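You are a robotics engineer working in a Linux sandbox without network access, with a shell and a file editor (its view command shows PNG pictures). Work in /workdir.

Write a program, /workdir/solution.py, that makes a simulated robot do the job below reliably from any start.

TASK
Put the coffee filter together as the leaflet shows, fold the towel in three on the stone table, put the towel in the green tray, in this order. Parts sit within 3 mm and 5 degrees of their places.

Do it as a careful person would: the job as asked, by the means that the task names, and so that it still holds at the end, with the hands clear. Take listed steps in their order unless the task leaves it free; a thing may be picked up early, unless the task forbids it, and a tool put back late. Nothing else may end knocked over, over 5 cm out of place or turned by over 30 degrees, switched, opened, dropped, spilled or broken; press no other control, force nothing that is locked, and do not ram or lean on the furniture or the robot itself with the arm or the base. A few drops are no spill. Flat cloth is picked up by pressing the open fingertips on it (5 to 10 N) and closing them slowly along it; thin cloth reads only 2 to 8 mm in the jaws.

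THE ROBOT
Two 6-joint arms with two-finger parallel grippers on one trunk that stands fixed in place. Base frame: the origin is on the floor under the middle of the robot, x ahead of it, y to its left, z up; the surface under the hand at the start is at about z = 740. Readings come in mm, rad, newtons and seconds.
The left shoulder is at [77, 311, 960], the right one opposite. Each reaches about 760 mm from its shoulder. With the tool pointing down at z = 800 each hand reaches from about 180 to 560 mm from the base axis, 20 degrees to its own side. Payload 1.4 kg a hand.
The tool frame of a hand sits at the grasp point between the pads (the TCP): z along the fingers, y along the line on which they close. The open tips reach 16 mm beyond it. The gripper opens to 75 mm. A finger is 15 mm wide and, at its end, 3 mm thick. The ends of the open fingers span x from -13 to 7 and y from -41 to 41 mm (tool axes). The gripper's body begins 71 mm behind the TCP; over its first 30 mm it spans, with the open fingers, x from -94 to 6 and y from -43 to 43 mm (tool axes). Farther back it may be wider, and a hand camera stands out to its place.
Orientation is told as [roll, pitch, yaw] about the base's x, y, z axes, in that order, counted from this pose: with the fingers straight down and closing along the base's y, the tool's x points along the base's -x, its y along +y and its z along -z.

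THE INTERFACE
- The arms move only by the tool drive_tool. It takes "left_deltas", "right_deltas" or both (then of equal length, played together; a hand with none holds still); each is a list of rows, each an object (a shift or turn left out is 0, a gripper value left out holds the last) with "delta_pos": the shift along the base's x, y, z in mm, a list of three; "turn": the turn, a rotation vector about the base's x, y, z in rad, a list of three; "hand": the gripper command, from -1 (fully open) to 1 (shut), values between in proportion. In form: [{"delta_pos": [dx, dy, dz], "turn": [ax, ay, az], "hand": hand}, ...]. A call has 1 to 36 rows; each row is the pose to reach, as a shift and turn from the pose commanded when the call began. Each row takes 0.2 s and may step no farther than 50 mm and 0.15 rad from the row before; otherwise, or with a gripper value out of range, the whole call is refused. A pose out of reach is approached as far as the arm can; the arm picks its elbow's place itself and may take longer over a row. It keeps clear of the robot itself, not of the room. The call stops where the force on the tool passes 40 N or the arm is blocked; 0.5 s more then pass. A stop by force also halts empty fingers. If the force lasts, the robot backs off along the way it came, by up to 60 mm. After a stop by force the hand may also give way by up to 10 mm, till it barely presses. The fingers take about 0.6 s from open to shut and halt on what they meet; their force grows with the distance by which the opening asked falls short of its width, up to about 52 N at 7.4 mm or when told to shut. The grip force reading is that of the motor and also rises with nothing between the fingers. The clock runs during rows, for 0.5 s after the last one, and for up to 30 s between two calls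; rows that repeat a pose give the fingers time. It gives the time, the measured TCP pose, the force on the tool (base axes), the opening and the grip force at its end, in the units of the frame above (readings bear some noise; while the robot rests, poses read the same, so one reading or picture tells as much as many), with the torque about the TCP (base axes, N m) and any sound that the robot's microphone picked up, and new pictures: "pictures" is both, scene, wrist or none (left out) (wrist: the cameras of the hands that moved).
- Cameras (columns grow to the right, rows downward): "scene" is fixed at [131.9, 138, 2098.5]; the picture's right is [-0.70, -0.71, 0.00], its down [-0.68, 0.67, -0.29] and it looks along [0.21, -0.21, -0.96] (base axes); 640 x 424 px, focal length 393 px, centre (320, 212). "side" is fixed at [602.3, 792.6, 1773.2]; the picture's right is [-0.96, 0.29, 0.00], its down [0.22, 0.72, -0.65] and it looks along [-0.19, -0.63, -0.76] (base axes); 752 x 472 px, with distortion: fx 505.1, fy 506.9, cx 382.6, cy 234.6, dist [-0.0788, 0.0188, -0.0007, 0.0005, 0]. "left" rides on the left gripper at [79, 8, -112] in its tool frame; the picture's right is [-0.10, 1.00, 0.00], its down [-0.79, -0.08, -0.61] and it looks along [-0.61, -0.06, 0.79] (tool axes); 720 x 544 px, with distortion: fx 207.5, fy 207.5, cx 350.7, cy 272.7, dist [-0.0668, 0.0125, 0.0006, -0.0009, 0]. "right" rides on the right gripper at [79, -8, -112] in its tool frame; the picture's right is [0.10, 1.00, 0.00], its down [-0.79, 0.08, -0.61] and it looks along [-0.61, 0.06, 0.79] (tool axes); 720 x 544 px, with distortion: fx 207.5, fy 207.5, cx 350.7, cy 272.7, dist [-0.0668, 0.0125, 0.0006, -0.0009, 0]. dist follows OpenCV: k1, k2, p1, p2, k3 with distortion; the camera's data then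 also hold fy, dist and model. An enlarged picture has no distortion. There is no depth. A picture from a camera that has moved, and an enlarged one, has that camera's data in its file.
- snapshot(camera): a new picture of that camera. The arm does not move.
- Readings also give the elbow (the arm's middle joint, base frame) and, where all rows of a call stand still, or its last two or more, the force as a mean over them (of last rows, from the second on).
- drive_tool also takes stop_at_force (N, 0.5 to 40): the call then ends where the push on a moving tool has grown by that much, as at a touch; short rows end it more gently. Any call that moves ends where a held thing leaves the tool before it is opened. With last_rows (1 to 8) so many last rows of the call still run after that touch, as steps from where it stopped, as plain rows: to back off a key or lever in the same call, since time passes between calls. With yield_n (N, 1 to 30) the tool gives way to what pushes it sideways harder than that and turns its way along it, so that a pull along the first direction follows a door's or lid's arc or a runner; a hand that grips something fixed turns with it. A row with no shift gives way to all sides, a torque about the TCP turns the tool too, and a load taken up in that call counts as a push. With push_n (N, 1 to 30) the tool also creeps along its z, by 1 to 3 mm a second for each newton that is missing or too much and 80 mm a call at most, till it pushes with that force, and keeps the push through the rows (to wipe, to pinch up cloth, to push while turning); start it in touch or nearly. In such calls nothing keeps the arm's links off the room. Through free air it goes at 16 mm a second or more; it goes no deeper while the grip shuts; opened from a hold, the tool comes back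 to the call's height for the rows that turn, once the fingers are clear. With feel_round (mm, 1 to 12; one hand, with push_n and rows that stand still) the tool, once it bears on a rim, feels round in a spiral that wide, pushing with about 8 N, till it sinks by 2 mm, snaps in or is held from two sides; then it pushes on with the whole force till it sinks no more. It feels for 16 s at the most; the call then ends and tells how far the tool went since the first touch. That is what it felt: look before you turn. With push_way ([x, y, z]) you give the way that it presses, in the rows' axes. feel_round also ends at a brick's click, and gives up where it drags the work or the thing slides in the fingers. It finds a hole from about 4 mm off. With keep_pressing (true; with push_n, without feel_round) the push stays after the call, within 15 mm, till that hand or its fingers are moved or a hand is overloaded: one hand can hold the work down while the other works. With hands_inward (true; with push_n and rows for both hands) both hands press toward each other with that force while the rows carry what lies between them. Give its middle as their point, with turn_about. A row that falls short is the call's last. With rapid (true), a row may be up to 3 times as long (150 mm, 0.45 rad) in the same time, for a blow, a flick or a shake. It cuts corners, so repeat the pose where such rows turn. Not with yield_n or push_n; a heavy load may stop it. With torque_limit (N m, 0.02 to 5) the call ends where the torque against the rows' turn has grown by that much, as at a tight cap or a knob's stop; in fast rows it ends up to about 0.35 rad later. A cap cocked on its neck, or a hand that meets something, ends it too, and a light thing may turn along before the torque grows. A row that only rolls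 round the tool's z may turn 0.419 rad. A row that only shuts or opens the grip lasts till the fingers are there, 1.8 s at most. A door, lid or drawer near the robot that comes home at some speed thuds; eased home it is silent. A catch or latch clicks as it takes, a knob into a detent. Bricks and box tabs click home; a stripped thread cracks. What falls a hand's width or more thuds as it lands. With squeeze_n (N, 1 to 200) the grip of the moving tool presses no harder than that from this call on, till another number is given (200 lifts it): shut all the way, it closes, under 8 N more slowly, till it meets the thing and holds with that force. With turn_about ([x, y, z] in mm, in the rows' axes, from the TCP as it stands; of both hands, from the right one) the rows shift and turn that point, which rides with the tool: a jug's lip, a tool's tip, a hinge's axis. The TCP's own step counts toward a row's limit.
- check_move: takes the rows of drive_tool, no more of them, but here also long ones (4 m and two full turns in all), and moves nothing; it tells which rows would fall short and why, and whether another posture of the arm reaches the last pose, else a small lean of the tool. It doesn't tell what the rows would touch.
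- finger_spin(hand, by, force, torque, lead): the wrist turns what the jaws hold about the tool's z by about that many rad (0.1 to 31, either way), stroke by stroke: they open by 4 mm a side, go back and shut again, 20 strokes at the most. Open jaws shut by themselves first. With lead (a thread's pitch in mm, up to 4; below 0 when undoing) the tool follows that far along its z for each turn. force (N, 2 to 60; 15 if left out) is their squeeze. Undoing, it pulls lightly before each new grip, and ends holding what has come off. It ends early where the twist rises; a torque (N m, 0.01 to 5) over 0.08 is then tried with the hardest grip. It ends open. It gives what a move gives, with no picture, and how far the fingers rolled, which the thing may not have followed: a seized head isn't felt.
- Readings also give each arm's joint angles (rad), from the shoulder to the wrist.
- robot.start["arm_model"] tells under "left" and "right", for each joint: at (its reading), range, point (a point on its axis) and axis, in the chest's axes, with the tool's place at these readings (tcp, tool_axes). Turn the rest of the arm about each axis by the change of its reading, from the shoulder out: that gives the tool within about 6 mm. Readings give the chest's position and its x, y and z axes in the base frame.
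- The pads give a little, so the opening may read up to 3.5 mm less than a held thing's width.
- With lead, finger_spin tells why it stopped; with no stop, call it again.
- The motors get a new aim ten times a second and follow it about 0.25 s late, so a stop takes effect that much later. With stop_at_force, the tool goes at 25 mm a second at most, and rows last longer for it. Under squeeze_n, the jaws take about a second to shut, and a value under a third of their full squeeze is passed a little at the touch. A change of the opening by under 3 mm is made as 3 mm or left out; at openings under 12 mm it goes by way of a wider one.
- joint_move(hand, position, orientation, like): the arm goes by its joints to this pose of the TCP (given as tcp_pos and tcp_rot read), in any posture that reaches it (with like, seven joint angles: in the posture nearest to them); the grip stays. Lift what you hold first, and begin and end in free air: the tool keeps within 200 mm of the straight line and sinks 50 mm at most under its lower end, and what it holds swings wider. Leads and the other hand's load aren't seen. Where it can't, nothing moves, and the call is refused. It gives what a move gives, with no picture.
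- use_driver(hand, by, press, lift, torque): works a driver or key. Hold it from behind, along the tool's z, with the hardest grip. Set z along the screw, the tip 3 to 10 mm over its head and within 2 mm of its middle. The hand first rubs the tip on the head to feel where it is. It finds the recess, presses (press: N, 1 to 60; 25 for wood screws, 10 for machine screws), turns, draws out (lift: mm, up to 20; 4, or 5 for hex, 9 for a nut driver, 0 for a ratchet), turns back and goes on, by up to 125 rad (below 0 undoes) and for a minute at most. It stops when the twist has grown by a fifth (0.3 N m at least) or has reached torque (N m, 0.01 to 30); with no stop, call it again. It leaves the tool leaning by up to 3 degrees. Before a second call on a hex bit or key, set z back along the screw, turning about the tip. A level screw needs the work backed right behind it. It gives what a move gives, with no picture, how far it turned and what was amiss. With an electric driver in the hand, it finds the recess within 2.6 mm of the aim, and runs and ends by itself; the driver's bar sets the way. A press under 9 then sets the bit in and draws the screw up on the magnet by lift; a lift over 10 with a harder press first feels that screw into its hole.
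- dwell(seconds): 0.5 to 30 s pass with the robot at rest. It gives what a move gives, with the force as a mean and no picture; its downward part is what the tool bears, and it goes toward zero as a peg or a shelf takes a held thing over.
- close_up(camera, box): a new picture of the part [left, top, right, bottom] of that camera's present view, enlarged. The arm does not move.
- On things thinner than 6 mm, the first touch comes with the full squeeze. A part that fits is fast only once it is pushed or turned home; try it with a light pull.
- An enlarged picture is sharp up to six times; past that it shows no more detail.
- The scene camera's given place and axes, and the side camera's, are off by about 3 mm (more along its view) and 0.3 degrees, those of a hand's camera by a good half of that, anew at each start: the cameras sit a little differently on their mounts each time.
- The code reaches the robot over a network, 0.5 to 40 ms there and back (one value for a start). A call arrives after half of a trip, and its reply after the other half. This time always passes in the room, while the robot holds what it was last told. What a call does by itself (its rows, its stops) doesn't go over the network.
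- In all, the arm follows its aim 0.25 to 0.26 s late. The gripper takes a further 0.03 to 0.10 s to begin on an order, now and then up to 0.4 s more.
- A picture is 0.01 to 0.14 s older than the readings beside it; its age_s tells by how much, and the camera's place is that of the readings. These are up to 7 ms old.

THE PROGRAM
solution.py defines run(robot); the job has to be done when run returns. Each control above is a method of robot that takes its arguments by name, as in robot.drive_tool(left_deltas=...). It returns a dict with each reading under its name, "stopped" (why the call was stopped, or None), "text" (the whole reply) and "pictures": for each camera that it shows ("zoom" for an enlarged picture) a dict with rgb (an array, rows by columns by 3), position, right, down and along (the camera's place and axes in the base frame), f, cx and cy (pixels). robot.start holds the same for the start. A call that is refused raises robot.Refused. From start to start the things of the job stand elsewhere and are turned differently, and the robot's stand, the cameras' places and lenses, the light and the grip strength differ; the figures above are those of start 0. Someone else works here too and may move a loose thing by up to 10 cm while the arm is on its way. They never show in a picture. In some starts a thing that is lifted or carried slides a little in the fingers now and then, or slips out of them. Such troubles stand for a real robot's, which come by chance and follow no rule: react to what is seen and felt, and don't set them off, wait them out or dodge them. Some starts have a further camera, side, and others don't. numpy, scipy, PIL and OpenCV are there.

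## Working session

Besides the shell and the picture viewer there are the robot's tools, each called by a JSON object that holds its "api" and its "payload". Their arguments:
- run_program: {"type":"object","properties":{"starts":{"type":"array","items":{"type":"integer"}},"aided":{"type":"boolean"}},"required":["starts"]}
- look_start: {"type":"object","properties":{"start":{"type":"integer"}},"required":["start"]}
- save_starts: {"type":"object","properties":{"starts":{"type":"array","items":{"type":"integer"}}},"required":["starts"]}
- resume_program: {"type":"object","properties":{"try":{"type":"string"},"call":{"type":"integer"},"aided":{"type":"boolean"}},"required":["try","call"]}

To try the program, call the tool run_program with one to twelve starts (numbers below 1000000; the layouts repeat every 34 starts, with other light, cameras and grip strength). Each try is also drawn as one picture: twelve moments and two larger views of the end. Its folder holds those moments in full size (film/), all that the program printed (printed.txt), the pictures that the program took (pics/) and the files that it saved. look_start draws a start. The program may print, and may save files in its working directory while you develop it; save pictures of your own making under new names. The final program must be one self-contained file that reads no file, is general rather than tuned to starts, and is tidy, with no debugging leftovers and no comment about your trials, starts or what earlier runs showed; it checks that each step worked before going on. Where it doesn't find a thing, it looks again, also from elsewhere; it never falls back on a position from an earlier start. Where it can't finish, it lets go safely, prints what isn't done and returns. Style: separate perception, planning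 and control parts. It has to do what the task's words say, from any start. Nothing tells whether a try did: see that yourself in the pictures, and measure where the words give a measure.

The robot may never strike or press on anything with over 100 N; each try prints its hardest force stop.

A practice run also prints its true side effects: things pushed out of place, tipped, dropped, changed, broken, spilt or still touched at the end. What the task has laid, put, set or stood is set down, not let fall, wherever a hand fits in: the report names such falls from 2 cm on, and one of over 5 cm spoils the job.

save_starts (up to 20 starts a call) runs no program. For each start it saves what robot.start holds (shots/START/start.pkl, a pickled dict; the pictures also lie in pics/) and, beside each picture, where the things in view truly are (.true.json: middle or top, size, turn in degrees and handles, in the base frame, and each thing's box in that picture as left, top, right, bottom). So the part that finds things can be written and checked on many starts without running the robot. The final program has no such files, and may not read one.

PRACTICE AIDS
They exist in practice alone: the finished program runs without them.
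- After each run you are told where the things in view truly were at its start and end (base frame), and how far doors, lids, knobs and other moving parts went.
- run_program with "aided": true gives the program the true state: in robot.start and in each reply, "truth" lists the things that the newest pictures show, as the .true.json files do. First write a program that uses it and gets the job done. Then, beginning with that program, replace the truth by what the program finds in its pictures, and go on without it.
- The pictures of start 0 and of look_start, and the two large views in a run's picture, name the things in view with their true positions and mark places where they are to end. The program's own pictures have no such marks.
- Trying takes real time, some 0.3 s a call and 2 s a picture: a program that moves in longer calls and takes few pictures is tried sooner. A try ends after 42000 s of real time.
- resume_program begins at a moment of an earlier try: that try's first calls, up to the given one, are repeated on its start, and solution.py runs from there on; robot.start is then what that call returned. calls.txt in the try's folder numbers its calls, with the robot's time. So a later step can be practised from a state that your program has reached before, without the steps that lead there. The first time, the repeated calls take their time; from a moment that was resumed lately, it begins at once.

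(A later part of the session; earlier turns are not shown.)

```bash
cd /workdir; cat src/m_towel_job.py
```

```text
# ======================================================================== the job: the towel

class TowelJob:
    """Open the towel, fold it in three and lay it in the tray.

    The towel is opened by going from hold to hold. Hung from one hand, its lowest point is a corner;
    laid from two corners, it shows the others; laid from the corners of a short edge, it lies flat.
    """

    PATIENCE = 4500.0

    def __init__(self, bench):
        self.bench, self.rig = bench, bench.rig
        self.hands = ClothHands(bench)
        self.planner = TowelPlanner(bench.room, self.rig)
        self.span, self.ages = NARROW, dict.fromkeys(SIDES, 0)
        self.by_hem, self.folded, self.refusals = False, False, 0
        self.home = self.tray_rest = bench.slab("tray")
        self.errand, self.views_in_tray = None, []
        self.tray_steps = self.thin_grips = self.wedged_grips = 0

    def run(self):
        """Do the job, with the board pushed aside meanwhile if it lies where both hands have to work."""
        if self.planner.lane:
            return self.work()
        home = self.bench.slab("board")
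        try:
            self.shove_board(board_aside(self.bench.room, self.rig.arms))
            self.planner = TowelPlanner(self.bench.room, self.rig)
            if not self.planner.lane:
                raise Failure("there is no free place on the table that both hands reach")
            self.work()
        finally:
            if not self.shove_board(home):
                raise Failure("the board does not go back to its place")

    def work(self):
        troubles = 0
        while self.rig.time < self.PATIENCE:
            self.hands.open_empty()
            held = self.hands.holding()
            try:
                if (self.from_table, self.from_one_hand, self.from_both_hands)[len(held)]():
                    return
            except Failure:
                self.put_down()
                troubles += 1
                if troubles > 12:
                    raise
        self.put_down()
        raise Failure("the towel does not come to lie right")

    def plan_anew(self):
        planner = TowelPlanner(self.bench.room, self.rig)
        if planner.lane:
            self.planner = planner

    # ---- looking

    def off_limits(self, xy):
        room = self.bench.room
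        return (room.table.distance(xy) > 40) | (room.board.distance(xy) < 4)

    def look(self, camera, middle, half):
        """The cloth round a place, in an enlarged picture."""
        view = self.rig.close_up(camera, at(middle + half * heading(np.arange(16) * np.pi / 8), TABLE_Z))
        arms = [arm for side, arm in self.rig.arms.items() if side != camera]
        return Cloth(view, middle, half, self.bench.table_colours[camera], self.off_limits,
                     lambda xy: behind_robot(arms, view.position, xy))

    def overviews(self):
        """Pictures of the table: from the scene camera with the hands parked, then from each hand."""
        self.bench.park()
        view = self.rig.picture("scene")
        if self.bench.find_again(view) and not self.errand:
            self.plan_anew()
        self.planner.room = self.bench.room
        yield "scene", view
        for side in SIDES:
            self.go(self.planner.lookouts(side, self.planner.lane.point(-THIRD, 0)), 45.0, best_tilt=0.35)
            yield side, self.rig.picture(side)
            self.bench.park([side])

    def survey(self):
        """The whole towel, wherever it lies."""
        for camera, view in self.overviews():
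            place = find_towel(view, self.bench.table.middle, self.bench.table_colours[camera], self.off_limits)
            cloth = place and self.look(camera, place[0], max(place[1], 110) + 65)
            if cloth and (cloth.tips or self.folded and self.views_in_tray):
                return self.look_again(cloth) if camera == "scene" and not cloth.is_whole() else cloth
        raise Failure("the towel is not to be seen")

    def look_again(self, cloth):
        """A fuller view of a towel that an arm or a shelf hides in part from the scene camera."""
        side, middle = min(SIDES, key=lambda side: norm(self.hands.tip(side)[:2] - cloth.middle)), cloth.middle
        outward = self.rig.arms[side].sign * self.rig.arms[side].kinematics.bearing(middle) > 0.9
        self.go(self.planner.over_stand(side, (-0.7, -0.3) if outward else (1.4, 1.1, 0.8, 0.25)), best_tilt=0.35)
        views = [cloth, self.look("scene", middle, 260.0)]
        if self.folded and not views[-1].is_whole() and not any(view.is_whole() for view in self.views_in_tray):
            self.go(self.planner.lookouts(side, middle), 45.0, openings={side: FULL_OPENING}, best_tilt=0.35)
            views.append(self.look(side, middle, 230.0))
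        self.bench.park()
        return max(views[::-1], key=lambda view: view.area * bool(view.tips))

    def hanging_length(self, side):
        """How far the towel hangs from one hand, as the other one sees it."""
        other, tip = self.rig.arms[OTHER[side]], self.hands.tip(side)
        if other.sign * other.kinematics.bearing(tip) < -0.85:
            self.go(self.planner.over_stand(other.side, (-0.7, -0.4, 0.0)), best_tilt=0.35)
        self.rig.stand({other.side: [0.0]})
        view = self.rig.close_up(other.side, around(tip - [0, 0, 300], 190))
        return float(np.clip(hang_length(view, tip, self.bench.table_colours[other.side]) - 20, 200, 430))

    def accepts(self, flaw):
        """Whether a flaw of so many mm will do. Each refusal makes the next verdict a little milder."""
        good = flaw < 14 + 6 * self.refusals
        self.refusals += not good
        return good

    def is_neat(self, cloth):
        """Whether the folded towel will do. A fresh fold must leave a margin for its way into the tray."""
        flaw = cloth.fold_flaw()
        return flaw < 32 and (self.tray_steps > 0 or self.accepts(flaw - 6))

    # ---- handling

    def go(self, choices, step=40.0, **options):
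        """Follow the first of these ways that is clear."""
        self.hands.carry(self.planner.first_fit(choices, step), step, **options)

    def take(self, pinches):
        """Pinch, trying a hand that misses once more; lets go of all if one stays empty."""
        held = self.hands.pinch(pinches)
        missed = {side: pinch.again() for side, pinch in pinches.items() if side not in held}
        if missed:
            self.hands.let_go(missed)
            held += self.hands.pinch(missed)
        for side, pinch in pinches.items():
            self.ages[side] = 0
            if side not in held:
                self.planner.missed.append(pinch.edge.point)
        if len(held) < len(pinches):
            self.hands.let_go(pinches)
        self.span, self.by_hem = NARROW, False
        return len(held) == len(pinches)

    def both_hold(self):
        return len(self.hands.holding()) == 2

    def put_down(self):
        """Lower what the hands still hold to the table and let go."""
        sides = self.hands.holding()
        if sides:
            middle = np.mean([self.hands.tip(side)[:2] for side in sides], axis=0)
            ways = ({side: [self.hands.stance(side) * [1, 1, 0, 1, 1]
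                            + stance(share * (self.planner.lane.point(-130, 0) - middle), TABLE_Z + height, 0)]
                     for side in sides} for height in (25, 70, 140) for share in (1.0, 0.6, 0.3, 0.0))
            way = next((way for way in ways if self.planner.fits(way, 40.0)), None)
            if way:
                self.hands.carry(way)
            self.hands.let_go(sides)

    def lift(self):
        """Lift the towel with both hands till it hangs; tells whether both still hold it."""
        stances = {side: self.hands.stance(side) for side in SIDES}
        self.go(self.planner.gathers(stances, TABLE_Z + hang_depth(self.span) + 25, max(self.span - 20, NARROW)))
        return self.both_hold()

    def stretch(self, step, most):
        """Draw the hanging towel taut; tells whether both hands still hold it."""
        planner, hands = self.planner, self.hands
        along, aside = planner.lane.local(hands.tip("left") / 2 + hands.tip("right") / 2)
        for span in np.arange(self.span, most, step):
            way = planner.abreast([(along, aside, TABLE_Z + hang_depth(self.span) + 25, span)])
            if not self.both_hold() or not planner.fits(way):
                break
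            hands.carry(way)
            if hands.tension() > 3.2:
                break
        self.span = max(hands.span() - 5, NARROW)
        return self.both_hold()

    def lay(self):
        spans = np.arange(self.span - 18 * (self.span > SHORT_SPAN), NARROW - 1, -50)[:3]
        self.go(itertools.chain(*map(self.planner.lays, spans)))
        self.ages = {side: 0 if self.span > TOWEL_LENGTH + 10 else age + 1 for side, age in self.ages.items()}
        return self.both_hold()

    def turn_back(self):
        """Turn the end that hangs from the hands back on to the towel and let go."""
        lane, hold, hands = self.planner.lane, self.planner.hold, self.hands
        end = -THIRD - Pinch.INSET - 12
        hands.carry({side: [hold(side, lane.point(along, lane.local(hands.tip(side))[1]), TABLE_Z + height, lane.angle)
                            for along, height in ((end - 65, 85), (end - 35, 42), (end, 12))] for side in SIDES}, 30.0)
        hands.smooth_out()

    def fold(self):
        """Lay the towel away from the robot and, if its near edge lies well, fold it; tells whether it has."""
        planner, hands = self.planner, self.hands
        self.go(planner.forward_lays(self.span), best_tilt=0.5)
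        hem = self.both_hold() and planner.hem(self.look("scene", planner.lane.point(-130, 0), 240.0), -1)
        if hem and self.accepts(hem.flaw):
            hands.carry(planner.zigzag(hem, self.span), (40.0, 25.0, 25.0, 25.0, 20.0), best_tilt=0.5)
            self.folded = self.both_hold()
            self.tray_steps = self.thin_grips = self.wedged_grips = 0
            hands.smooth_out()
        return self.folded

    # ---- the next step, by how the towel is held

    def from_table(self):
        """Go on with the towel as it lies; tells whether the job is done."""
        cloth, planner = self.survey(), self.planner
        in_tray = planner.room.tray.distance(cloth.points).max() < 8
        self.views_in_tray = self.views_in_tray + [cloth] if in_tray else []
        self.folded = self.folded and (in_tray or self.tray_steps < 7 and self.is_neat(cloth))
        if self.folded and not in_tray:
            return self.into_tray(cloth)
        self.folded = self.folded and self.is_neat(max(self.views_in_tray[::-1], key=Cloth.is_whole))
        if self.errand:
            self.tray_rest = self.errand.home if self.folded else self.errand.outpost
            if not lies_at(planner.room.tray, self.tray_rest, 15):
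                if not self.slide_tray(self.tray_rest, cloth.box()):
                    raise Failure("the hand has no room to slide the tray back")
                return False
        if self.folded:
            return True
        if self.errand:
            self.errand = None
            self.plan_anew()
        hem = planner.hem(cloth, 1)
        pinches = planner.side_pinches(hem.corners, hem.frame.angle) if hem else {}
        if len(pinches) == 2:
            if self.take(pinches):
                self.span, self.by_hem = max(self.hands.span() - 4, NARROW), self.accepts(hem.flaw)
        elif self.take(pinches or dict([planner.first_pinch(cloth)])) and pinches:
            self.go([planner.hem_pull(*pinches.popitem())], 20.0)
            self.hands.let_go(self.hands.holding())
        return False

    def from_one_hand(self):
        """Let the towel hang, lay its lower end out and take that with the other hand."""
        planner, hands = self.planner, self.hands
        side, = hands.holding()
        other = OTHER[side]
        self.bench.park([other])
        if planner.tail_lines[side] is None:
            return self.put_down()
        first, last = planner.tail_lines[side]
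        hands.carry({side: [hands.raised(side, TABLE_Z + 160)] + planner.through(side, [(first, CORNER_HANG_Z)])[side]})
        if not hands.holding([side]):
            return
        length = self.hanging_length(side)
        keep = length > 340
        places = [(first, TABLE_Z + length + 25), (first + 0.3 * (last - first), TABLE_Z + length - 35),
                  (last, TABLE_Z + max(length - 235, 30)), (last, TABLE_Z + 30)]
        hands.carry(planner.through(side, places[:-1] if keep else places))
        if not keep:
            hands.let_go([side])
            self.bench.park([side])
        spot = first + 0.25 * (last - first)
        self.go(planner.lookouts(other, spot), 45.0, openings={other: FULL_OPENING}, best_tilt=0.35)
        cloth, hold = self.look(other, spot, 180.0), hands.stance(side) if keep else None
        pinch = cloth.tips and planner.pinch_at(other, cloth.tip(unit(first - last)), hold)
        if pinch:
            self.take({other: pinch})
            self.span = length - 60 if keep else NARROW
        elif keep:
            self.bench.park([other])
            hands.carry(planner.through(side, [(last, TABLE_Z + 30)]))
            hands.let_go([side])

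    def from_both_hands(self):
        """Fold the towel if it hangs by a whole hem. Otherwise lay it out, for a better hold."""
        by_hem, self.by_hem = self.by_hem, False
        if not self.lift() or not (self.stretch(14.0, TOWEL_WIDTH) if by_hem else self.stretch(24.0, 460.0)):
            return
        if by_hem and (self.fold() or not self.both_hold() or not self.lift()):
            return
        if self.lay():
            cloth = self.look("scene", self.planner.lane.point(-90, 0), 260.0)
            if self.span < SHORT_SPAN and self.planner.hem(cloth, 1):
                self.turn_back()
            elif self.span < SHORT_SPAN and not by_hem and cloth.breadth_toward(self.planner.lane.along) > 240:
                self.by_hem = True
            else:
                self.change_hold(cloth)

    def change_hold(self, cloth):
        """Let go with one hand and take a corner that lies free with it."""
        planner, hands = self.planner, self.hands
        self.go(planner.leans({side: hands.stance(side) for side in SIDES}))
        side, pinch = (planner.next_pinch(cloth, {side: hands.stance(side) for side in SIDES}, self.ages)
                       or (max(SIDES, key=self.ages.get), None))
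        hands.let_go([side])
        corner = pinch and self.look(side, pinch.edge.point, 170.0).corner_near(pinch.edge.point)
        pinch = corner and planner.pinch_at(side, corner, hands.stance(OTHER[side]))
        if pinch:
            self.take({side: pinch})

    def shove_board(self, goal):
        """Push the board, with the filter on it, to a place; tells whether it has got there."""
        bench = self.bench
        for _ in range(8):
            bench.park()
            if not bench.find_again(self.rig.picture("scene")):
                bench.find_again(self.rig.picture("right"))
            board = bench.slab("board")
            stroke = abs(goal.local(board.middle)[1]) > 15 and board_stroke(bench.room, self.rig.arms, board, goal)
            if not stroke:
                break
            self.hands.shove(*stroke)
        return norm(board.middle - goal.middle) < 45 and abs(wrap(board.angle - goal.angle, np.pi)) < 0.45

    def slide_tray(self, goal, towel):
        """Take the tray to a place, or look for it if it stays behind; tells whether there is a way to that place."""
        outside_tray = self.planner.room.tray.distance(towel.middle) > 0
        move = self.errand.move(self.planner, goal, towel if outside_tray else None)
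        if move and self.hands.slide(*move):
            self.bench.slabs["tray"] = np.r_[goal.middle, goal.angle]
        elif move:
            self.bench.find_again(self.rig.picture("right"))
        return move is not None

    def into_tray(self, cloth):
        """Bring the tray up behind the folded towel or, once it is there, draw the towel in."""
        planner = self.planner
        tray, packet = planner.room.tray, planner.packet(cloth)
        if not self.errand:
            self.home = self.home if lies_at(tray, self.tray_rest, 25) else tray
            self.errand = TrayErrand(self.home, packet, planner.room.table)
        self.tray_steps += 1
        dock = tray_dock(packet, planner.room)
        if not lies_at(tray, dock, 22) and tray.distance(packet.middle) > 0:
            self.folded = planner.room.tray_space(dock.outline()).min() > 0 and self.slide_tray(dock, packet)
            return
        pinches, ways = planner.draw_in(packet, planner.grip_inset(cloth, packet) + 12 * min(self.thin_grips, 2),
                                        6 * (self.wedged_grips % 2))
        if len(pinches) < 2:
            self.folded = False
        elif self.take(pinches):
            self.draw(ways)

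    def draw(self, ways):
        """Lift the folded towel's corners and, if each grip has closed on all the layers, draw it along the ways."""
        hands = self.hands
        hands.carry({side: way[:1] for side, way in ways.items()}, 12.0)
        openings = [arm.opening for arm in hands.arms.values()]
        thin, wedged = min(openings) < 2.35, max(openings) > 8
        if (thin or wedged) and self.thin_grips + self.wedged_grips < 3:
            self.thin_grips, self.wedged_grips = self.thin_grips + thin, self.wedged_grips + wedged
            hands.carry({side: [at_height(way[0], TABLE_Z + 14)] for side, way in ways.items()}, 12.0)
        else:
            hands.carry({side: way[1:] for side, way in ways.items()}, 20.0)
        hands.smooth_out(TRAY_FLOOR_Z + 2)
```

```bash
cd /workdir; cat src/l_filter_job.py
```

```text
# ======================================================================== the job: the filter

def best_worth(row):
    return max(map(by_worth, row.values()), default=-np.inf)


def best_part(row):
    return max(row.values(), key=by_worth)[1]


class FilterJob:
    """Stack the chamber on the cup, lower the plunger into it and put the lid on."""

    ORDER = (CUP, CHAMBER, PLUNGER, LID)
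    TOPS = (None, CUP, CHAMBER, CHAMBER, LID)
    COCKED = 0.11

    def __init__(self, bench):
        self.bench, self.rig = bench, bench.rig
        self.planner = FilterPlanner(bench.room, self.rig.arms)
        self.arm = self.planner.arm
        self.side = self.arm.side
        self.loose, self.cup, self.built, self.sited, self.carried = {}, None, 0, False, None

    def run(self):
        troubles = 0
        for _ in range(20):
            try:
                if not self.loose:
                    self.survey()
                if self.built < 4 and not self.advance():
                    self.loose = {}
            except Failure:
                self.put_down()
                self.loose, troubles = {}, troubles + 1
                if troubles > 2:
                    raise
            if self.built == 4:
                self.bench.posts = [self.top().post()]
                return
        raise Failure(f"the {self.ORDER[self.built].name} does not go into its place")

    def confirm(self):
        """See that the stack still stands whole, and put its lid back if that has come off."""
        top = self.top()
        if not any(self.in_place(LID, self.look_at(top, 9.0)) for _ in self.viewpoints(top.centre, 3)):
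            self.loose, self.built = {}, 3
            self.run()

    def advance(self):
        """Bring the next part to its place, or nearer to it; tells whether all is still known."""
        planner = self.planner
        part = next((part for part in self.loose.values() if part.lies), self.loose.get(self.ORDER[self.built]))
        if part is None:
            return False
        if part.lies:
            return self.stand_up(part)
        others = self.others(part.kind)
        if part.kind is CUP:
            fit_to_build = planner.can_build(part, others)
            limit = np.inf if not fit_to_build else -1 if self.sited else planner.drawback(part) - 25
            move = self.relocation(part, lambda cup: planner.drawback(cup) < limit and planner.can_build(cup, others))
            if move or not fit_to_build:
                self.sited = self.relocate(part, move)
                return self.sited
            self.book(part)
            return True
        goal = seated(part.kind, self.cup)
        attitudes = self.grasp(part, goal)
        if attitudes is None:
            return self.relocate(part, self.relocation(part, lambda spot: len(planner.grasps(spot, goal, others)) > 8))
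        return self.add(part, *attitudes)

    # ---- what stands where

    def top(self):
        return seated(self.TOPS[self.built], self.cup)

    def others(self, kind):
        return [part for part in self.loose.values() if part.kind is not kind] + ([self.top()] if self.built else [])

    def safe_z(self):
        return max([part.post()[3] for part in self.others(None)] + [BOARD_Z + CHAMBER.height + 8]) + 22

    def restack(self, top):
        """Take the place of the whole stack from that of its top part."""
        self.cup = Part(CUP, top.point(CUP.level - top.kind.seat), top.axis)

    def book(self, top):
        self.loose.pop(self.ORDER[self.built], None)
        self.built += 1
        self.restack(top)

    def look(self, middle, radius):
        return Sight(self.rig.close_up(self.side, around(middle, radius)), self.bench.table_colours[self.side])

    def look_at(self, part, reach):
        return self.look(part.centre, part.kind.radius + reach + 12).track(part, reach, 4.0, 0.1)

    def viewpoints(self, point, count):
        """Take the hand to one place after another from which it sees a point."""
        for route in itertools.islice(self.planner.look_routes(point, self.safe_z() + 25, self.others(None)), count):
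            if self.rig.play(route.paths({self.side: FULL_OPENING})):
                yield

    def sightings(self):
        """Rays to round steel faces: from the scene camera, from the hand at several places, and farther afield."""
        board, table, colours = self.planner.board, self.bench.table, self.bench.table_colours
        self.bench.park()
        scene = Sight(self.rig.close_up("scene", around(at(board.middle, BOARD_Z), 250)), colours["scene"])
        yield scene.view.position, scene.discs(board.middle, 280, table)
        for along in (-110, 0, 110):
            for _ in self.viewpoints(at(board.point(along, 0), BOARD_Z + 70), 1):
                sight = Sight(self.rig.picture(self.side), colours[self.side])
                yield sight.view.position, sight.discs(board.middle, 280, table)
        self.bench.park()
        scene = Sight(self.rig.picture("scene"), colours["scene"])
        yield scene.view.position, scene.discs(table.middle, 560, table)

    def identify(self, eye, ray, roles):
        """For each role (a kind and the height of its foot), the worth and the fit of the round face on a ray."""
        guesses = [Part(kind, eye + ray * (BOARD_Z - 2 + foot + kind.level - eye[2]) / ray[2]) for kind, foot in roles]
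        middle = np.mean([guess.centre for guess in guesses], axis=0)
        rows = []
        for _ in self.viewpoints(middle, 3):
            sight = self.look(middle, 80)
            fits = [sight.track(guess, 11.0, 8.0, 0.25) for guess in guesses]
            rows.append({role: (self.planner.likeness(part, role[1]), part) for role, part in zip(roles, fits)})
            if best_worth(rows[-1]) > 0.6 or len(rows) > 1 and max(part.seen for part in fits) < 0.15:
                break
        return max(rows, key=best_worth, default={})

    def identify_fallen(self, eye, ray, roles):
        """The same for a tube that lies on its side, and for the lid on its back."""
        middle, row = eye + ray * (BOARD_Z + 35 - eye[2]) / ray[2], {role: (-1.0, None) for role in roles}
        sights, ground = [self.look(middle, 80) for _ in self.viewpoints(middle, 5)], self.planner.ground(middle)
        for kind, foot in roles:
            if len(sights) > 2 and not foot and kind is not PLUNGER:
                part = upturned_lid(sights, middle, ground) if kind is LID else lying_tube(kind, sights, middle, ground)
                row[kind, foot] = part.seen - (0.08 if kind is LID else 0.32), part
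        return row

    def roles(self, built):
        """What is to be seen when so many parts are in place: the loose ones and the top of the stack."""
        top = [(self.TOPS[built], self.TOPS[built].seat)] if built else []
        return [(kind, 0.0) for kind in self.ORDER[built:]] + top

    def survey(self):
        """Find the loose parts and the stack, on which the next part may have come to lie, or which may be down."""
        states = [self.built, self.built + 1, 0] if self.built > 1 else [0, 2] if self.built else [0]
        roles, rows = list(dict.fromkeys(role for built in states for role in self.roles(built))), []
        for eye, rays in self.sightings():
            for identify, doubt in ((self.identify, 0.3), (self.identify_fallen, 0.6)):
                for ray in rays:
                    known = [row for row in rows if best_part(row).shines_on(eye, ray)]
                    if all(best_worth(row) < doubt and not best_part(row).lies for row in known):
                        found = identify(eye, ray, roles)
                        if best_worth(found) > 0.3:
                            rows = [row for row in rows if not any(row is other for other in known)] + [found]
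                        if self.adopt(states[0], rows):
                            return
                if any(self.adopt(built, rows) for built in states[1:]):
                    return
        raise Failure("a part of the filter is not to be found")

    def adopt(self, built, rows):
        """Take it that so many parts are in place, if the faces found bear that out."""
        roles = self.roles(built)
        choices = [[row[role] for row, role in zip(order, roles)] for order in itertools.permutations(rows, len(roles))]
        best = max(choices, key=lambda choice: sum(map(by_worth, choice)), default=None)
        if best is None or min(map(by_worth, best)) < 0.2:
            return False
        parts = [part for _, part in best]
        cocked = built and parts[-1].kind is CHAMBER and parts[-1].tilt > self.COCKED
        if built > self.built and not cocked and not self.shows(self.ORDER[built - 1], parts[-1]):
            return False
        if cocked or built > self.built and not self.sits_right(parts[-1]):
            self.built = self.ORDER.index(parts[-1].kind)
            self.loose, self.cup = {part.kind: part for part in parts}, self.planner.standing(CUP, parts[-1].point(0))
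            return True
        self.loose, self.built = {part.kind: part for part in parts[:4 - built]}, built
        if built:
            self.restack(parts[-1])
        return True

    def sits_right(self, top):
        """Whether the top of the stack is level and at its height."""
        ground = max(self.planner.ground(top.centre), self.cup.point(0)[2])
        slant = min(top.tilt, max(norm(top.axis - self.cup.axis), top.tilt - 0.05))
        return top.seen >= 0.5 and slant <= 0.06 and top.point(-top.kind.seat)[2] <= ground + 5

    def shows(self, kind, top):
        """Whether the knob of the lid or the plunger, if that was added last, is seen at the top of the stack."""
        if kind is LID:
            places = itertools.chain([None], self.viewpoints(top.centre, 2))
            return any(self.look(top.centre, 45).knob_contrast(top) > 0.15 for _ in places)
        plunger = Part(PLUNGER, top.point(PLUNGER.seat + PLUNGER.level - CHAMBER.seat), top.axis)
        sights = (self.look(top.centre, 45) for _ in self.viewpoints(top.centre, 2))
        return kind in TUBES or any(sight.shows_knob(plunger) for sight in sights)

    def in_place(self, kind, top):
        return self.sits_right(top) and self.shows(kind, top)

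    # ---- handling

    def pad(self):
        position, axes = self.arm.pose
        return position + axes @ PAD

    def placed(self, held):
        position, axes = self.arm.pose
        return held.moved(axes, position)

    def gripped(self, part):
        position, axes = self.arm.pose
        return part.moved(axes.T, -axes.T @ position)

    def holding(self, kind):
        return abs(self.arm.opening - kind.grip_width + 1.5) < 4

    def travel(self, position, axes, hanging, opening=None):
        """Go over all parts to a pose, with something that hangs this far below the TCP."""
        z = self.safe_z() + hanging
        start, first_axes = self.arm.aim
        poses = [(at(start, max(z, start[2])), first_axes), (at(position, max(z, position[2])), axes, opening),
                 (position, axes)]
        return self.rig.play({self.side: through(self.arm.aim, poses)})

    def grip(self, part, approach):
        """Come in from this offset, shut the fingers on a part and lift it; gives it in the tool's frame."""
        rig, side, grip = self.rig, self.side, part.point(part.kind.grip_level)
        rig.nudge(side, PAD, grip + approach, 1.5)
        rig.shift(side, grip - self.pad(), stop_at_force=12.0)
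        rig.nudge(side, PAD, grip, 1.2, 3)
        held, self.carried = self.gripped(part), part.kind
        rig.stand({side: [0.0]}, squeeze_n=20.0)
        rig.stand({side: [0.0] * 2}, squeeze_n=45.0)
        rig.shift(side, 20 * unit(approach))
        return held

    def pick(self, part, axes):
        """Take a part and lift it; gives it in the tool's frame, or None."""
        kind, rig, side = part.kind, self.rig, self.side
        self.travel(part.point(kind.height + 22) - axes @ PAD, axes, 20, jaw_width(kind))
        found = self.look_at(part, 9.0)
        if found.seen < 0.5:
            rig.shift(side, (self.safe_z() + 25 - self.pad()[2]) * UP)
            fits = (self.look_at(part, 9.0) for _ in self.viewpoints(part.centre, 2))
            found = next((other for other in fits if other.seen >= 0.5), None)
            if found is None:
                return None
            self.travel(found.point(kind.height + 22) - axes @ PAD, axes, 20, jaw_width(kind))
        held = self.in_hand(self.grip(found, (kind.height + 22 - kind.grip_level) * found.axis), 5.0)
        if held is None or not is_firm(held):
            self.put_down()
            return None
        return held

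    def in_hand(self, held, reach, sight=None):
        """The held part anew in the tool's frame, or None if the hand has lost it."""
        if not self.holding(held.kind):
            return None
        sight, bore = sight or self.look(self.placed(held).centre, 50), held.kind in TUBES
        found = sight.track(self.placed(held), reach, reach, reach / 30, bore=bore)
        if found.seen < 0.5:
            fits = [sight.track(self.placed(guess), 5.0, 5.0, 0.15, bore=bore) for guess in slips(held)]
            found = max([found] + [part for part in fits if part.seen > 0.5], key=lambda part: part.seen)
        return self.gripped(found) if found.seen > 0.35 else held

    def release(self, kind):
        """Open the fingers and draw them up, clear of all parts."""
        self.rig.stand({self.side: [20.0 if kind is PLUNGER else jaw_width(kind)] * 2})
        self.carried = None
        self.rig.shift(self.side, max(self.safe_z() + 12 - self.pad()[2], kind.height - kind.grip_level + 25) * UP)

    def put_down(self):
        """Lower what the hand still holds till it stands on something, and let go."""
        if self.carried:
            if self.holding(self.carried):
                self.rig.shift(self.side, (TABLE_Z + self.carried.grip_level - self.pad()[2]) * UP, stop_at_force=10.0)
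            self.release(self.carried)

    def set_down(self, held, axes, goal):
        """Stand the held part on a free spot; tells whether it stands there."""
        if norm(goal.centre - self.placed(held).centre) > 70:
            self.travel(goal.point(32) - axes @ held.point(0), axes, held.kind.grip_level + 12)
            held = self.in_hand(held, 4.0) or held
        if self.holding(held.kind):
            axes = turn_onto(axes @ held.axis, UP) @ axes
            self.rig.move(self.side, goal.point(14) - axes @ held.point(0), axes, step=15.0)
            self.rig.nudge(self.side, held.point(0), goal.point(10), 2.0)
            self.rig.shift(self.side, -13 * UP, stop_at_force=10.0)
        self.release(held.kind)
        self.loose[held.kind] = self.look_at(goal, 8.0)
        return self.loose[held.kind].seen > 0.5

    def grasp(self, part, goal):
        """The best attitudes for taking a part to its goal that the robot itself finds free, or None."""
        for take, give in self.planner.grasps(part, goal, self.others(part.kind))[:30]:
            grip = part.point(part.kind.grip_level - 3) - take @ PAD
            if self.rig.is_clear({self.side: [(at(grip, SAFE_Z), take, None), (grip, take, None)]}):
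                return take, give
        return None

    def relocation(self, part, suits):
        """The first spot that suits a part, with the attitudes that take it there, or None."""
        spots = filter(suits, self.planner.spots(part, self.others(part.kind)))
        for spot in itertools.islice(spots, 0, 40, 4):
            attitudes = self.grasp(part, spot)
            if attitudes:
                return spot, *attitudes
        return None

    def relocate(self, part, move):
        """Take a part to a spot or, with no such move, a neighbour out of its way; tells whether that went well."""
        neighbours = sorted((other for other in self.loose.values() if other is not part and not other.lies),
                            key=lambda other: norm(other.centre - part.centre))
        place = part.post()[:2]
        while move is None:
            if not neighbours or norm(neighbours[0].centre[:2] - place) > 130:
                raise Failure("the hand has no room to take a part of the filter")
            part = neighbours.pop(0)
            move = self.relocation(part, lambda spot: norm(spot.centre[:2] - place) > 135)
        spot, take, give = move
        held = self.pick(part, take)
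        return held is not None and self.set_down(held, give, spot)

    def stand_up(self, part):
        """Set a fallen part on its foot, or lay it where that can be done. It then has to be found anew."""
        kind, z = part.kind, self.safe_z() + 50
        grip = part.point(kind.grip_level)
        for take, give, goal in self.planner.rightings(part, self.others(kind))[:30]:
            poses = [(at(point, level) - axes @ PAD, axes) for point, level, axes in (
                (grip, z, take), (grip, grip[2], take), (grip, z, take), (goal, z, give), (goal, goal[2], give))]
            if self.rig.is_clear({self.side: through(self.arm.aim, poses, 80.0)}):
                break
        else:
            return self.relocate(part, None)
        self.travel(grip + 45 * UP - take @ PAD, take, 50, FULL_OPENING)
        self.grip(part, 45 * UP)
        if self.holding(kind):
            self.travel(goal + 20 * UP - give @ PAD, give, 50)
            self.rig.nudge(self.side, PAD, goal + 14 * UP, 2.0)
            self.rig.shift(self.side, -22 * UP, stop_at_force=10.0)
        self.release(kind)
        return False

    def hover(self, held, axes, under, offset):
        """Bring the held part's foot to this offset from the stack's rim, and fit both anew.

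        None stands for a part that is lost from the hand or from sight.
        """
        far = offset[2] > 15
        leeway = (9.0, 2.0, 0.01, 1.4) if far else (2.5, 0.7, 0.01, 1.1) if offset[2] > 0 else (3.0, 2.0, 0.03, 2.2)
        self.rig.move(self.side, under.centre + offset - axes @ held.point(0), axes, step=15.0)
        for _ in range(3):
            self.rig.nudge(self.side, held.point(0), under.centre + offset, 2.5 if far else 0.9)
            if not self.holding(held.kind):
                return None, under
            rise = max(offset[2] + held.kind.level, 0) / 2
            sight = self.look(under.centre + rise * UP, 44 + rise / 2)
            if far or held.kind is CHAMBER:
                held = self.in_hand(held, 4.0, sight)
            under = sight.track(under, *leeway)
            if under.seen < 0.4 or far and under.tilt > self.COCKED or not is_firm(held):
                return held, None
            if far or norm((self.placed(held).point(0) - under.centre - offset)[:2]) < 1.0:
                break
        return held, under

    def slip_on(self, held, axes, under):
        """Lean the chamber or the lid, dip its low edge into the rim, sweep that to the wall and lower it."""
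        out, up = unit(at(-axes[:2, 0], 0)), under.axis
        held, under = self.hover(held, rotation(0.09 * np.cross(UP, out)) @ axes, under, 6 * up - 4.5 * out)
        if held is not None and under is not None:
            for depth, ahead, tries in ((0.3, -4.5, 2), (1.0, 2.5, 4), (5.5, 2.5, 2)):
                self.rig.nudge(self.side, held.point(0), under.centre - depth * up + ahead * out, 1.3, tries)
            held = self.in_hand(held, 3.0)
        return held, under

    def lower_into(self, held, axes, under):
        """Lower the plunger down the middle of the chamber till it is just over the floor."""
        held, under = self.hover(held, axes, under, 5 * under.axis)
        if held is not None and under is not None:
            floor = (PLUNGER.seat - CHAMBER.seat - CHAMBER.height) * under.axis
            self.rig.nudge(self.side, held.point(0), under.centre - 7 * under.axis, 1.5, 2)
            for depth in (0.5, 0.85, 0.85):
                way = under.centre + depth * floor - self.placed(held).point(0)
                if way[2] < -3:
                    self.rig.shift(self.side, way, stop_at_force=12.0)
            if (self.placed(held).point(0) - under.centre - floor)[2] < 15:
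                held, found = self.hover(held, self.arm.aim[1], under, floor + 4 * under.axis)
                under = found or under
        return held, under

    def add(self, part, take, give):
        """Take a loose part and seat it on the stack; tells whether all is still known."""
        kind, held, under = part.kind, self.pick(part, take), self.top()
        if held is None:
            return False
        del self.loose[kind]
        self.travel(under.centre + 28 * UP - give @ held.point(0), give, kind.grip_level + 12)
        for attempt in range(5):
            held, under = self.hover(held, turn_onto(give @ held.axis, under.axis) @ give, under, 28 * UP)
            if held is None or under is None:
                break
            self.restack(under)
            if self.built == 1 and attempt and not self.planner.stands_firm(self.cup):
                break
            insert = self.lower_into if kind is PLUNGER else self.slip_on
            held, under = insert(held, turn_onto(give @ held.axis, under.axis) @ give, under)
            if held is None or under is None:
                break
            self.restack(under)
            error = self.placed(held).point(0) - seated(kind, self.cup).point(0)
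            ahead = error[:2] @ unit(-give[:2, 0])
            if error[2] < 8 if kind is PLUNGER else error[2] < 4.5 + attempt / 2 and ahead > -1:
                return self.leave(kind)
            self.rig.shift(self.side, (under.centre[2] + 20 - self.placed(held).point(0)[2]) * UP)
        spots = self.planner.spots(part, self.others(kind))
        if self.holding(kind) and spots:
            self.rig.shift(self.side, 25 * UP)
            self.set_down(held, take, spots[0])
        self.put_down()
        return False

    def leave(self, kind):
        """Let go of a part on the stack and see how it sits; one that sits badly counts as loose again."""
        self.release(kind)
        top = self.look_at(seated(self.TOPS[self.built + 1], self.cup), 9.0)
        if self.in_place(kind, top):
            self.book(top)
            return True
        self.loose[kind] = top
        return top.seen > 0.5 and kind is not PLUNGER
```

```bash
cd /workdir/dev; cat cv.py; cat off.py; cat harness.py; cat e20.py e42.py e43.py z_wrap.py
```

```text
from S import *
K=2.0
def Pm(p): return (int((400-p[1])/K),int((950-p[0])/K))
def base_map(s):
    v=View(start(s%34)['pictures']['scene'])
    x,y=np.mgrid[950:-200:-K,400:-950:-K]; px=v.project(np.c_[x.ravel(),y.ravel(),0*x.ravel()+740]).reshape(*x.shape,2).astype(np.float32)
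    return np.clip(cv2.remap(v.rgb,px[...,0],px[...,1],cv2.INTER_LINEAR)*1.0,0,255).astype(np.uint8),np.stack([x,y],-1)
def poly(im,r,c,t=1): cv2.polylines(im,[np.array([Pm(p) for p in r.corners()])],True,c,t)
def corner_bench(s,run='059',shift=None):
    B,n,T=loadp(f'/workdir/runs/{run}_start{s}/ck_cal.pkl'); rig=B.rig; rig.is_clear=lambda p:True
    def post(): bd=B.slab('board'); B.posts=[(*min((bd.point(a,0) for a in(-112,112)),key=lambda p:p[0]),28.,892.)]
    post(); P=TowelPlanner(B.room,rig); g=board_aside(P)
    B.slabs['board']=np.r_[g.middle if shift is None else B.slab('board').middle+shift*B.table.across,g.angle]; post()
    return B,TowelPlanner(B.room,rig)
from S import *
class R0:
    def __init__(s,st): s.start=st
def setup(s):
    T=truth(s); st=start(s); rig=Rig(R0(st)); B=Bench(rig)
    sc=View(st['pictures']['scene'])
    def slab(n,tn):
        if tn in T: return np.r_[T[tn]['centre'][:2],np.radians(T[tn]['yaw']+90)]
        return find_slab(sc,n)
    B.slabs={'tray':slab('tray','green tray'),'board':slab('board','coffee filter board')}
    B.table=table_frame(B.slab("tray"),B.slab("board"))
    for h in SIDES: rig.arms[h].aim=B.rest_pose(h)
    posts=[(*T[n]['centre'][:2],32.,895. if 'cup' in n else 825.) for n in T if 'filter' in n and 'board' not in n]
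    B.posts=posts
    return T,rig,B,sc


# ---- development harness
import os, sys, time, pickle
np.set_printoptions(precision=1,suppress=True,linewidth=170)
def start_no(): return int(os.getcwd().split('_start')[1].split('_')[0])
def _register():
    import types
    m=types.ModuleType(__name__); m.__dict__.update(globals()); sys.modules[__name__]=m
class Spy:
    def __init__(s,robot):
        _register(); Spy.me=s
        s.r=robot; s.start=robot.start; s.Refused=robot.Refused; s.n=0; s.t0=time.time(); s.t=0
        s.truth={t['name']:t for t in robot.start.get('truth',[])}
        sys.stdout=open('log.txt','w',buffering=1)
    def __getattr__(s,name):
        if name.startswith('__'): raise AttributeError(name)
        def call(**kw):
            r=getattr(s.r,name)(**kw); s.n+=1; s.last=r; s.t=r.get('time_s',s.t)
            for t in r.get('truth',[]): s.truth[t['name']]=t
            notes=[l for l in r.get('text','').split('\n') if not l.startswith(('time_s','left_','right_','chest','left joints allow','right joints allow','taken','every row')) and 'of its own' not in l and l.strip()]
            if name=='drive_tool':
                print('#%d t=%.0f/%.0f'%(s.n,s.t,time.time()-s.t0),*['%s[%d] %s F%s op %s'%(h[0],len(kw[h+'_deltas']),r[h+'_tcp_pos'],r[h+'_contact_force'],r[h+'_opening']) for h in SIDES if h+'_deltas' in kw],{k:v for k,v in kw.items() if 'deltas' not in k} or '',*[n[:220] for n in notes])
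            elif notes and name!='dwell': print('#%d'%s.n,name,*[n[:220] for n in notes])
            return r
        return call
def checkpoint(obj,rig,name):
    spy=rig.robot; rig.stand({'left':[None]}); rig.robot=None
    pickle.dump((obj,spy.n,spy.truth),open('ck_%s.pkl'%name,'wb')); rig.robot=spy; print('CHECKPOINT',name,spy.n)
def restore(robot,run,name):
    _register()
    obj,n,truth=pickle.load(open('/workdir/runs/%s_start%d/ck_%s.pkl'%(run,start_no(),name),'rb'))
    spy=Spy(robot); spy.n=n; spy.truth=truth; obj.rig.robot=spy; return obj
def side_view(spy,P,rad):
    if not hasattr(Spy,'sv'): Spy.sv=View(spy.start['pictures']['side'] if 'side' in spy.start.get('pictures',{}) else spy.snapshot(camera='side')['pictures']['side'])
    v=Spy.sv; u=v.project(np.array(P,float)); h=v.size*np.clip(2*rad*v.focal[0]/norm(v.position-P)/v.size[1],1/6,.95)/2; u=np.clip(u,h,v.size-h)
    spy.close_up(camera='side',box=[int(a) for a in np.r_[u-h,u+h]])
_FI,_TI,_job=FilterJob.__init__,TowelJob.__init__,run
def dev_fi(self,B): checkpoint(B,B.rig,'cal'); _FI(self,B); FD['J']=self
def dev_ti(self,B):
    note(FD['J'],'END'); B.park(); checkpoint(B,B.rig,'filter'); DEV['limit']=B.rig.robot.t+LIMIT; DEV['t0']=B.rig.robot.t; DEV['J']=self; _TI(self,B)
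FilterJob.__init__,TowelJob.__init__=dev_fi,dev_ti
_fpd=FilterJob.put_down
def dev_fpd(self):
    if sys.exc_info()[1]: print('FILTERFAIL',sys.exc_info()[1])
    _fpd(self)
FilterJob.put_down=dev_fpd
LIMIT=2600
def run(robot):
    spy=Spy(robot); _job(spy); print('DONE t%d towel %d'%(spy.t,spy.t-DEV.get('t0',0)))
def run(robot):
    B=restore(robot,'059','filter'); rig=B.rig; rig.still=False; DEV['limit']=rig.robot.t+1500
    J=DEV['J']=TowelJob(B)
    try: J.run()
    except (Failure,SystemError) as e: print('EXC',e)
    B.park(); print('DONE',rig.robot.t)
def run(robot):
    B=restore(robot,'059','filter'); rig=B.rig; spy=rig.robot; rig.still=False
    for a in rig.arms.values(): a.read(robot.start); a.aim=a.pose; a.unsure=True
    H=ClothHands(B); arm=rig.arms['right']
    def bd():
        B.park(); B.find_again(rig.picture('scene')); b=B.slab('board'); print('BOARD',spy.truth['coffee filter board']['centre'],spy.truth['coffee filter board']['yaw'],spy.truth['filter lid']['centre'])
        return Rect(b.middle,B.table.angle+wrap(b.angle-B.table.angle,np.pi),*BOARD_SIZE)
    def down(first,N):
        H.carry({"right": [at_height(first, z) for z in (TRAVEL_Z, BOARD_Z + 40, BOARD_Z + 6)]},(45.0, 40.0, 14.0), {"right": FULL_OPENING})
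        rig.settle({"right": arm.aim}, 2.0, 1); rig.stand({"right": [None] * 8}, push_n=N,push_way=[0,0,-1])
    def say(t,b): rig.picture('scene'); print(t,'tip',b.local(H.tip('right')),H.tip('right')[2]-740,'tilt %.2f'%np.arccos(-arm.pose[1][2,2]),'F',arm.force[:2]@b.across,arm.force[2],'board',b.local(spy.truth['coffee filter board']['centre']))
    for N in (8.,14.):
        b=bd(); down(stance(b.point(-12,-25),BOARD_Z,b.angle+np.pi/2),N); say('DRAG %d'%N,b)
        for k in range(4):
            rig.stand({'right':[None]*8},{'right':np.outer(np.arange(1,9)*4,at(-b.across,0))},push_n=N,push_way=[0,0,-1]); say('DRAG %d'%N,b)
        side_view(spy,H.tip('right'),200)
        H.let_go(['right'],75.)
    for sense in (-1,1):
        b=bd(); first=stance(b.point(-12,-sense*80),TABLE_Z,b.angle+np.pi/2)
        if Route(B.room,rig.arms,{'right':[first]},np.inf).lack>0: print('NOREACH'); continue
        down(first,4.); say('PUSH',b)
        for k in range(3):
            H.carry({'right':[first+np.r_[sense*b.across*35*(k+1),-2,0,0]]},9.); say('PUSH %d'%sense,b)
        H.let_go(['right'],75.)
    bd()

_run=run
def run(robot):
    import traceback
    try: _run(robot)
    except Exception: print('EXC',traceback.format_exc())
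```

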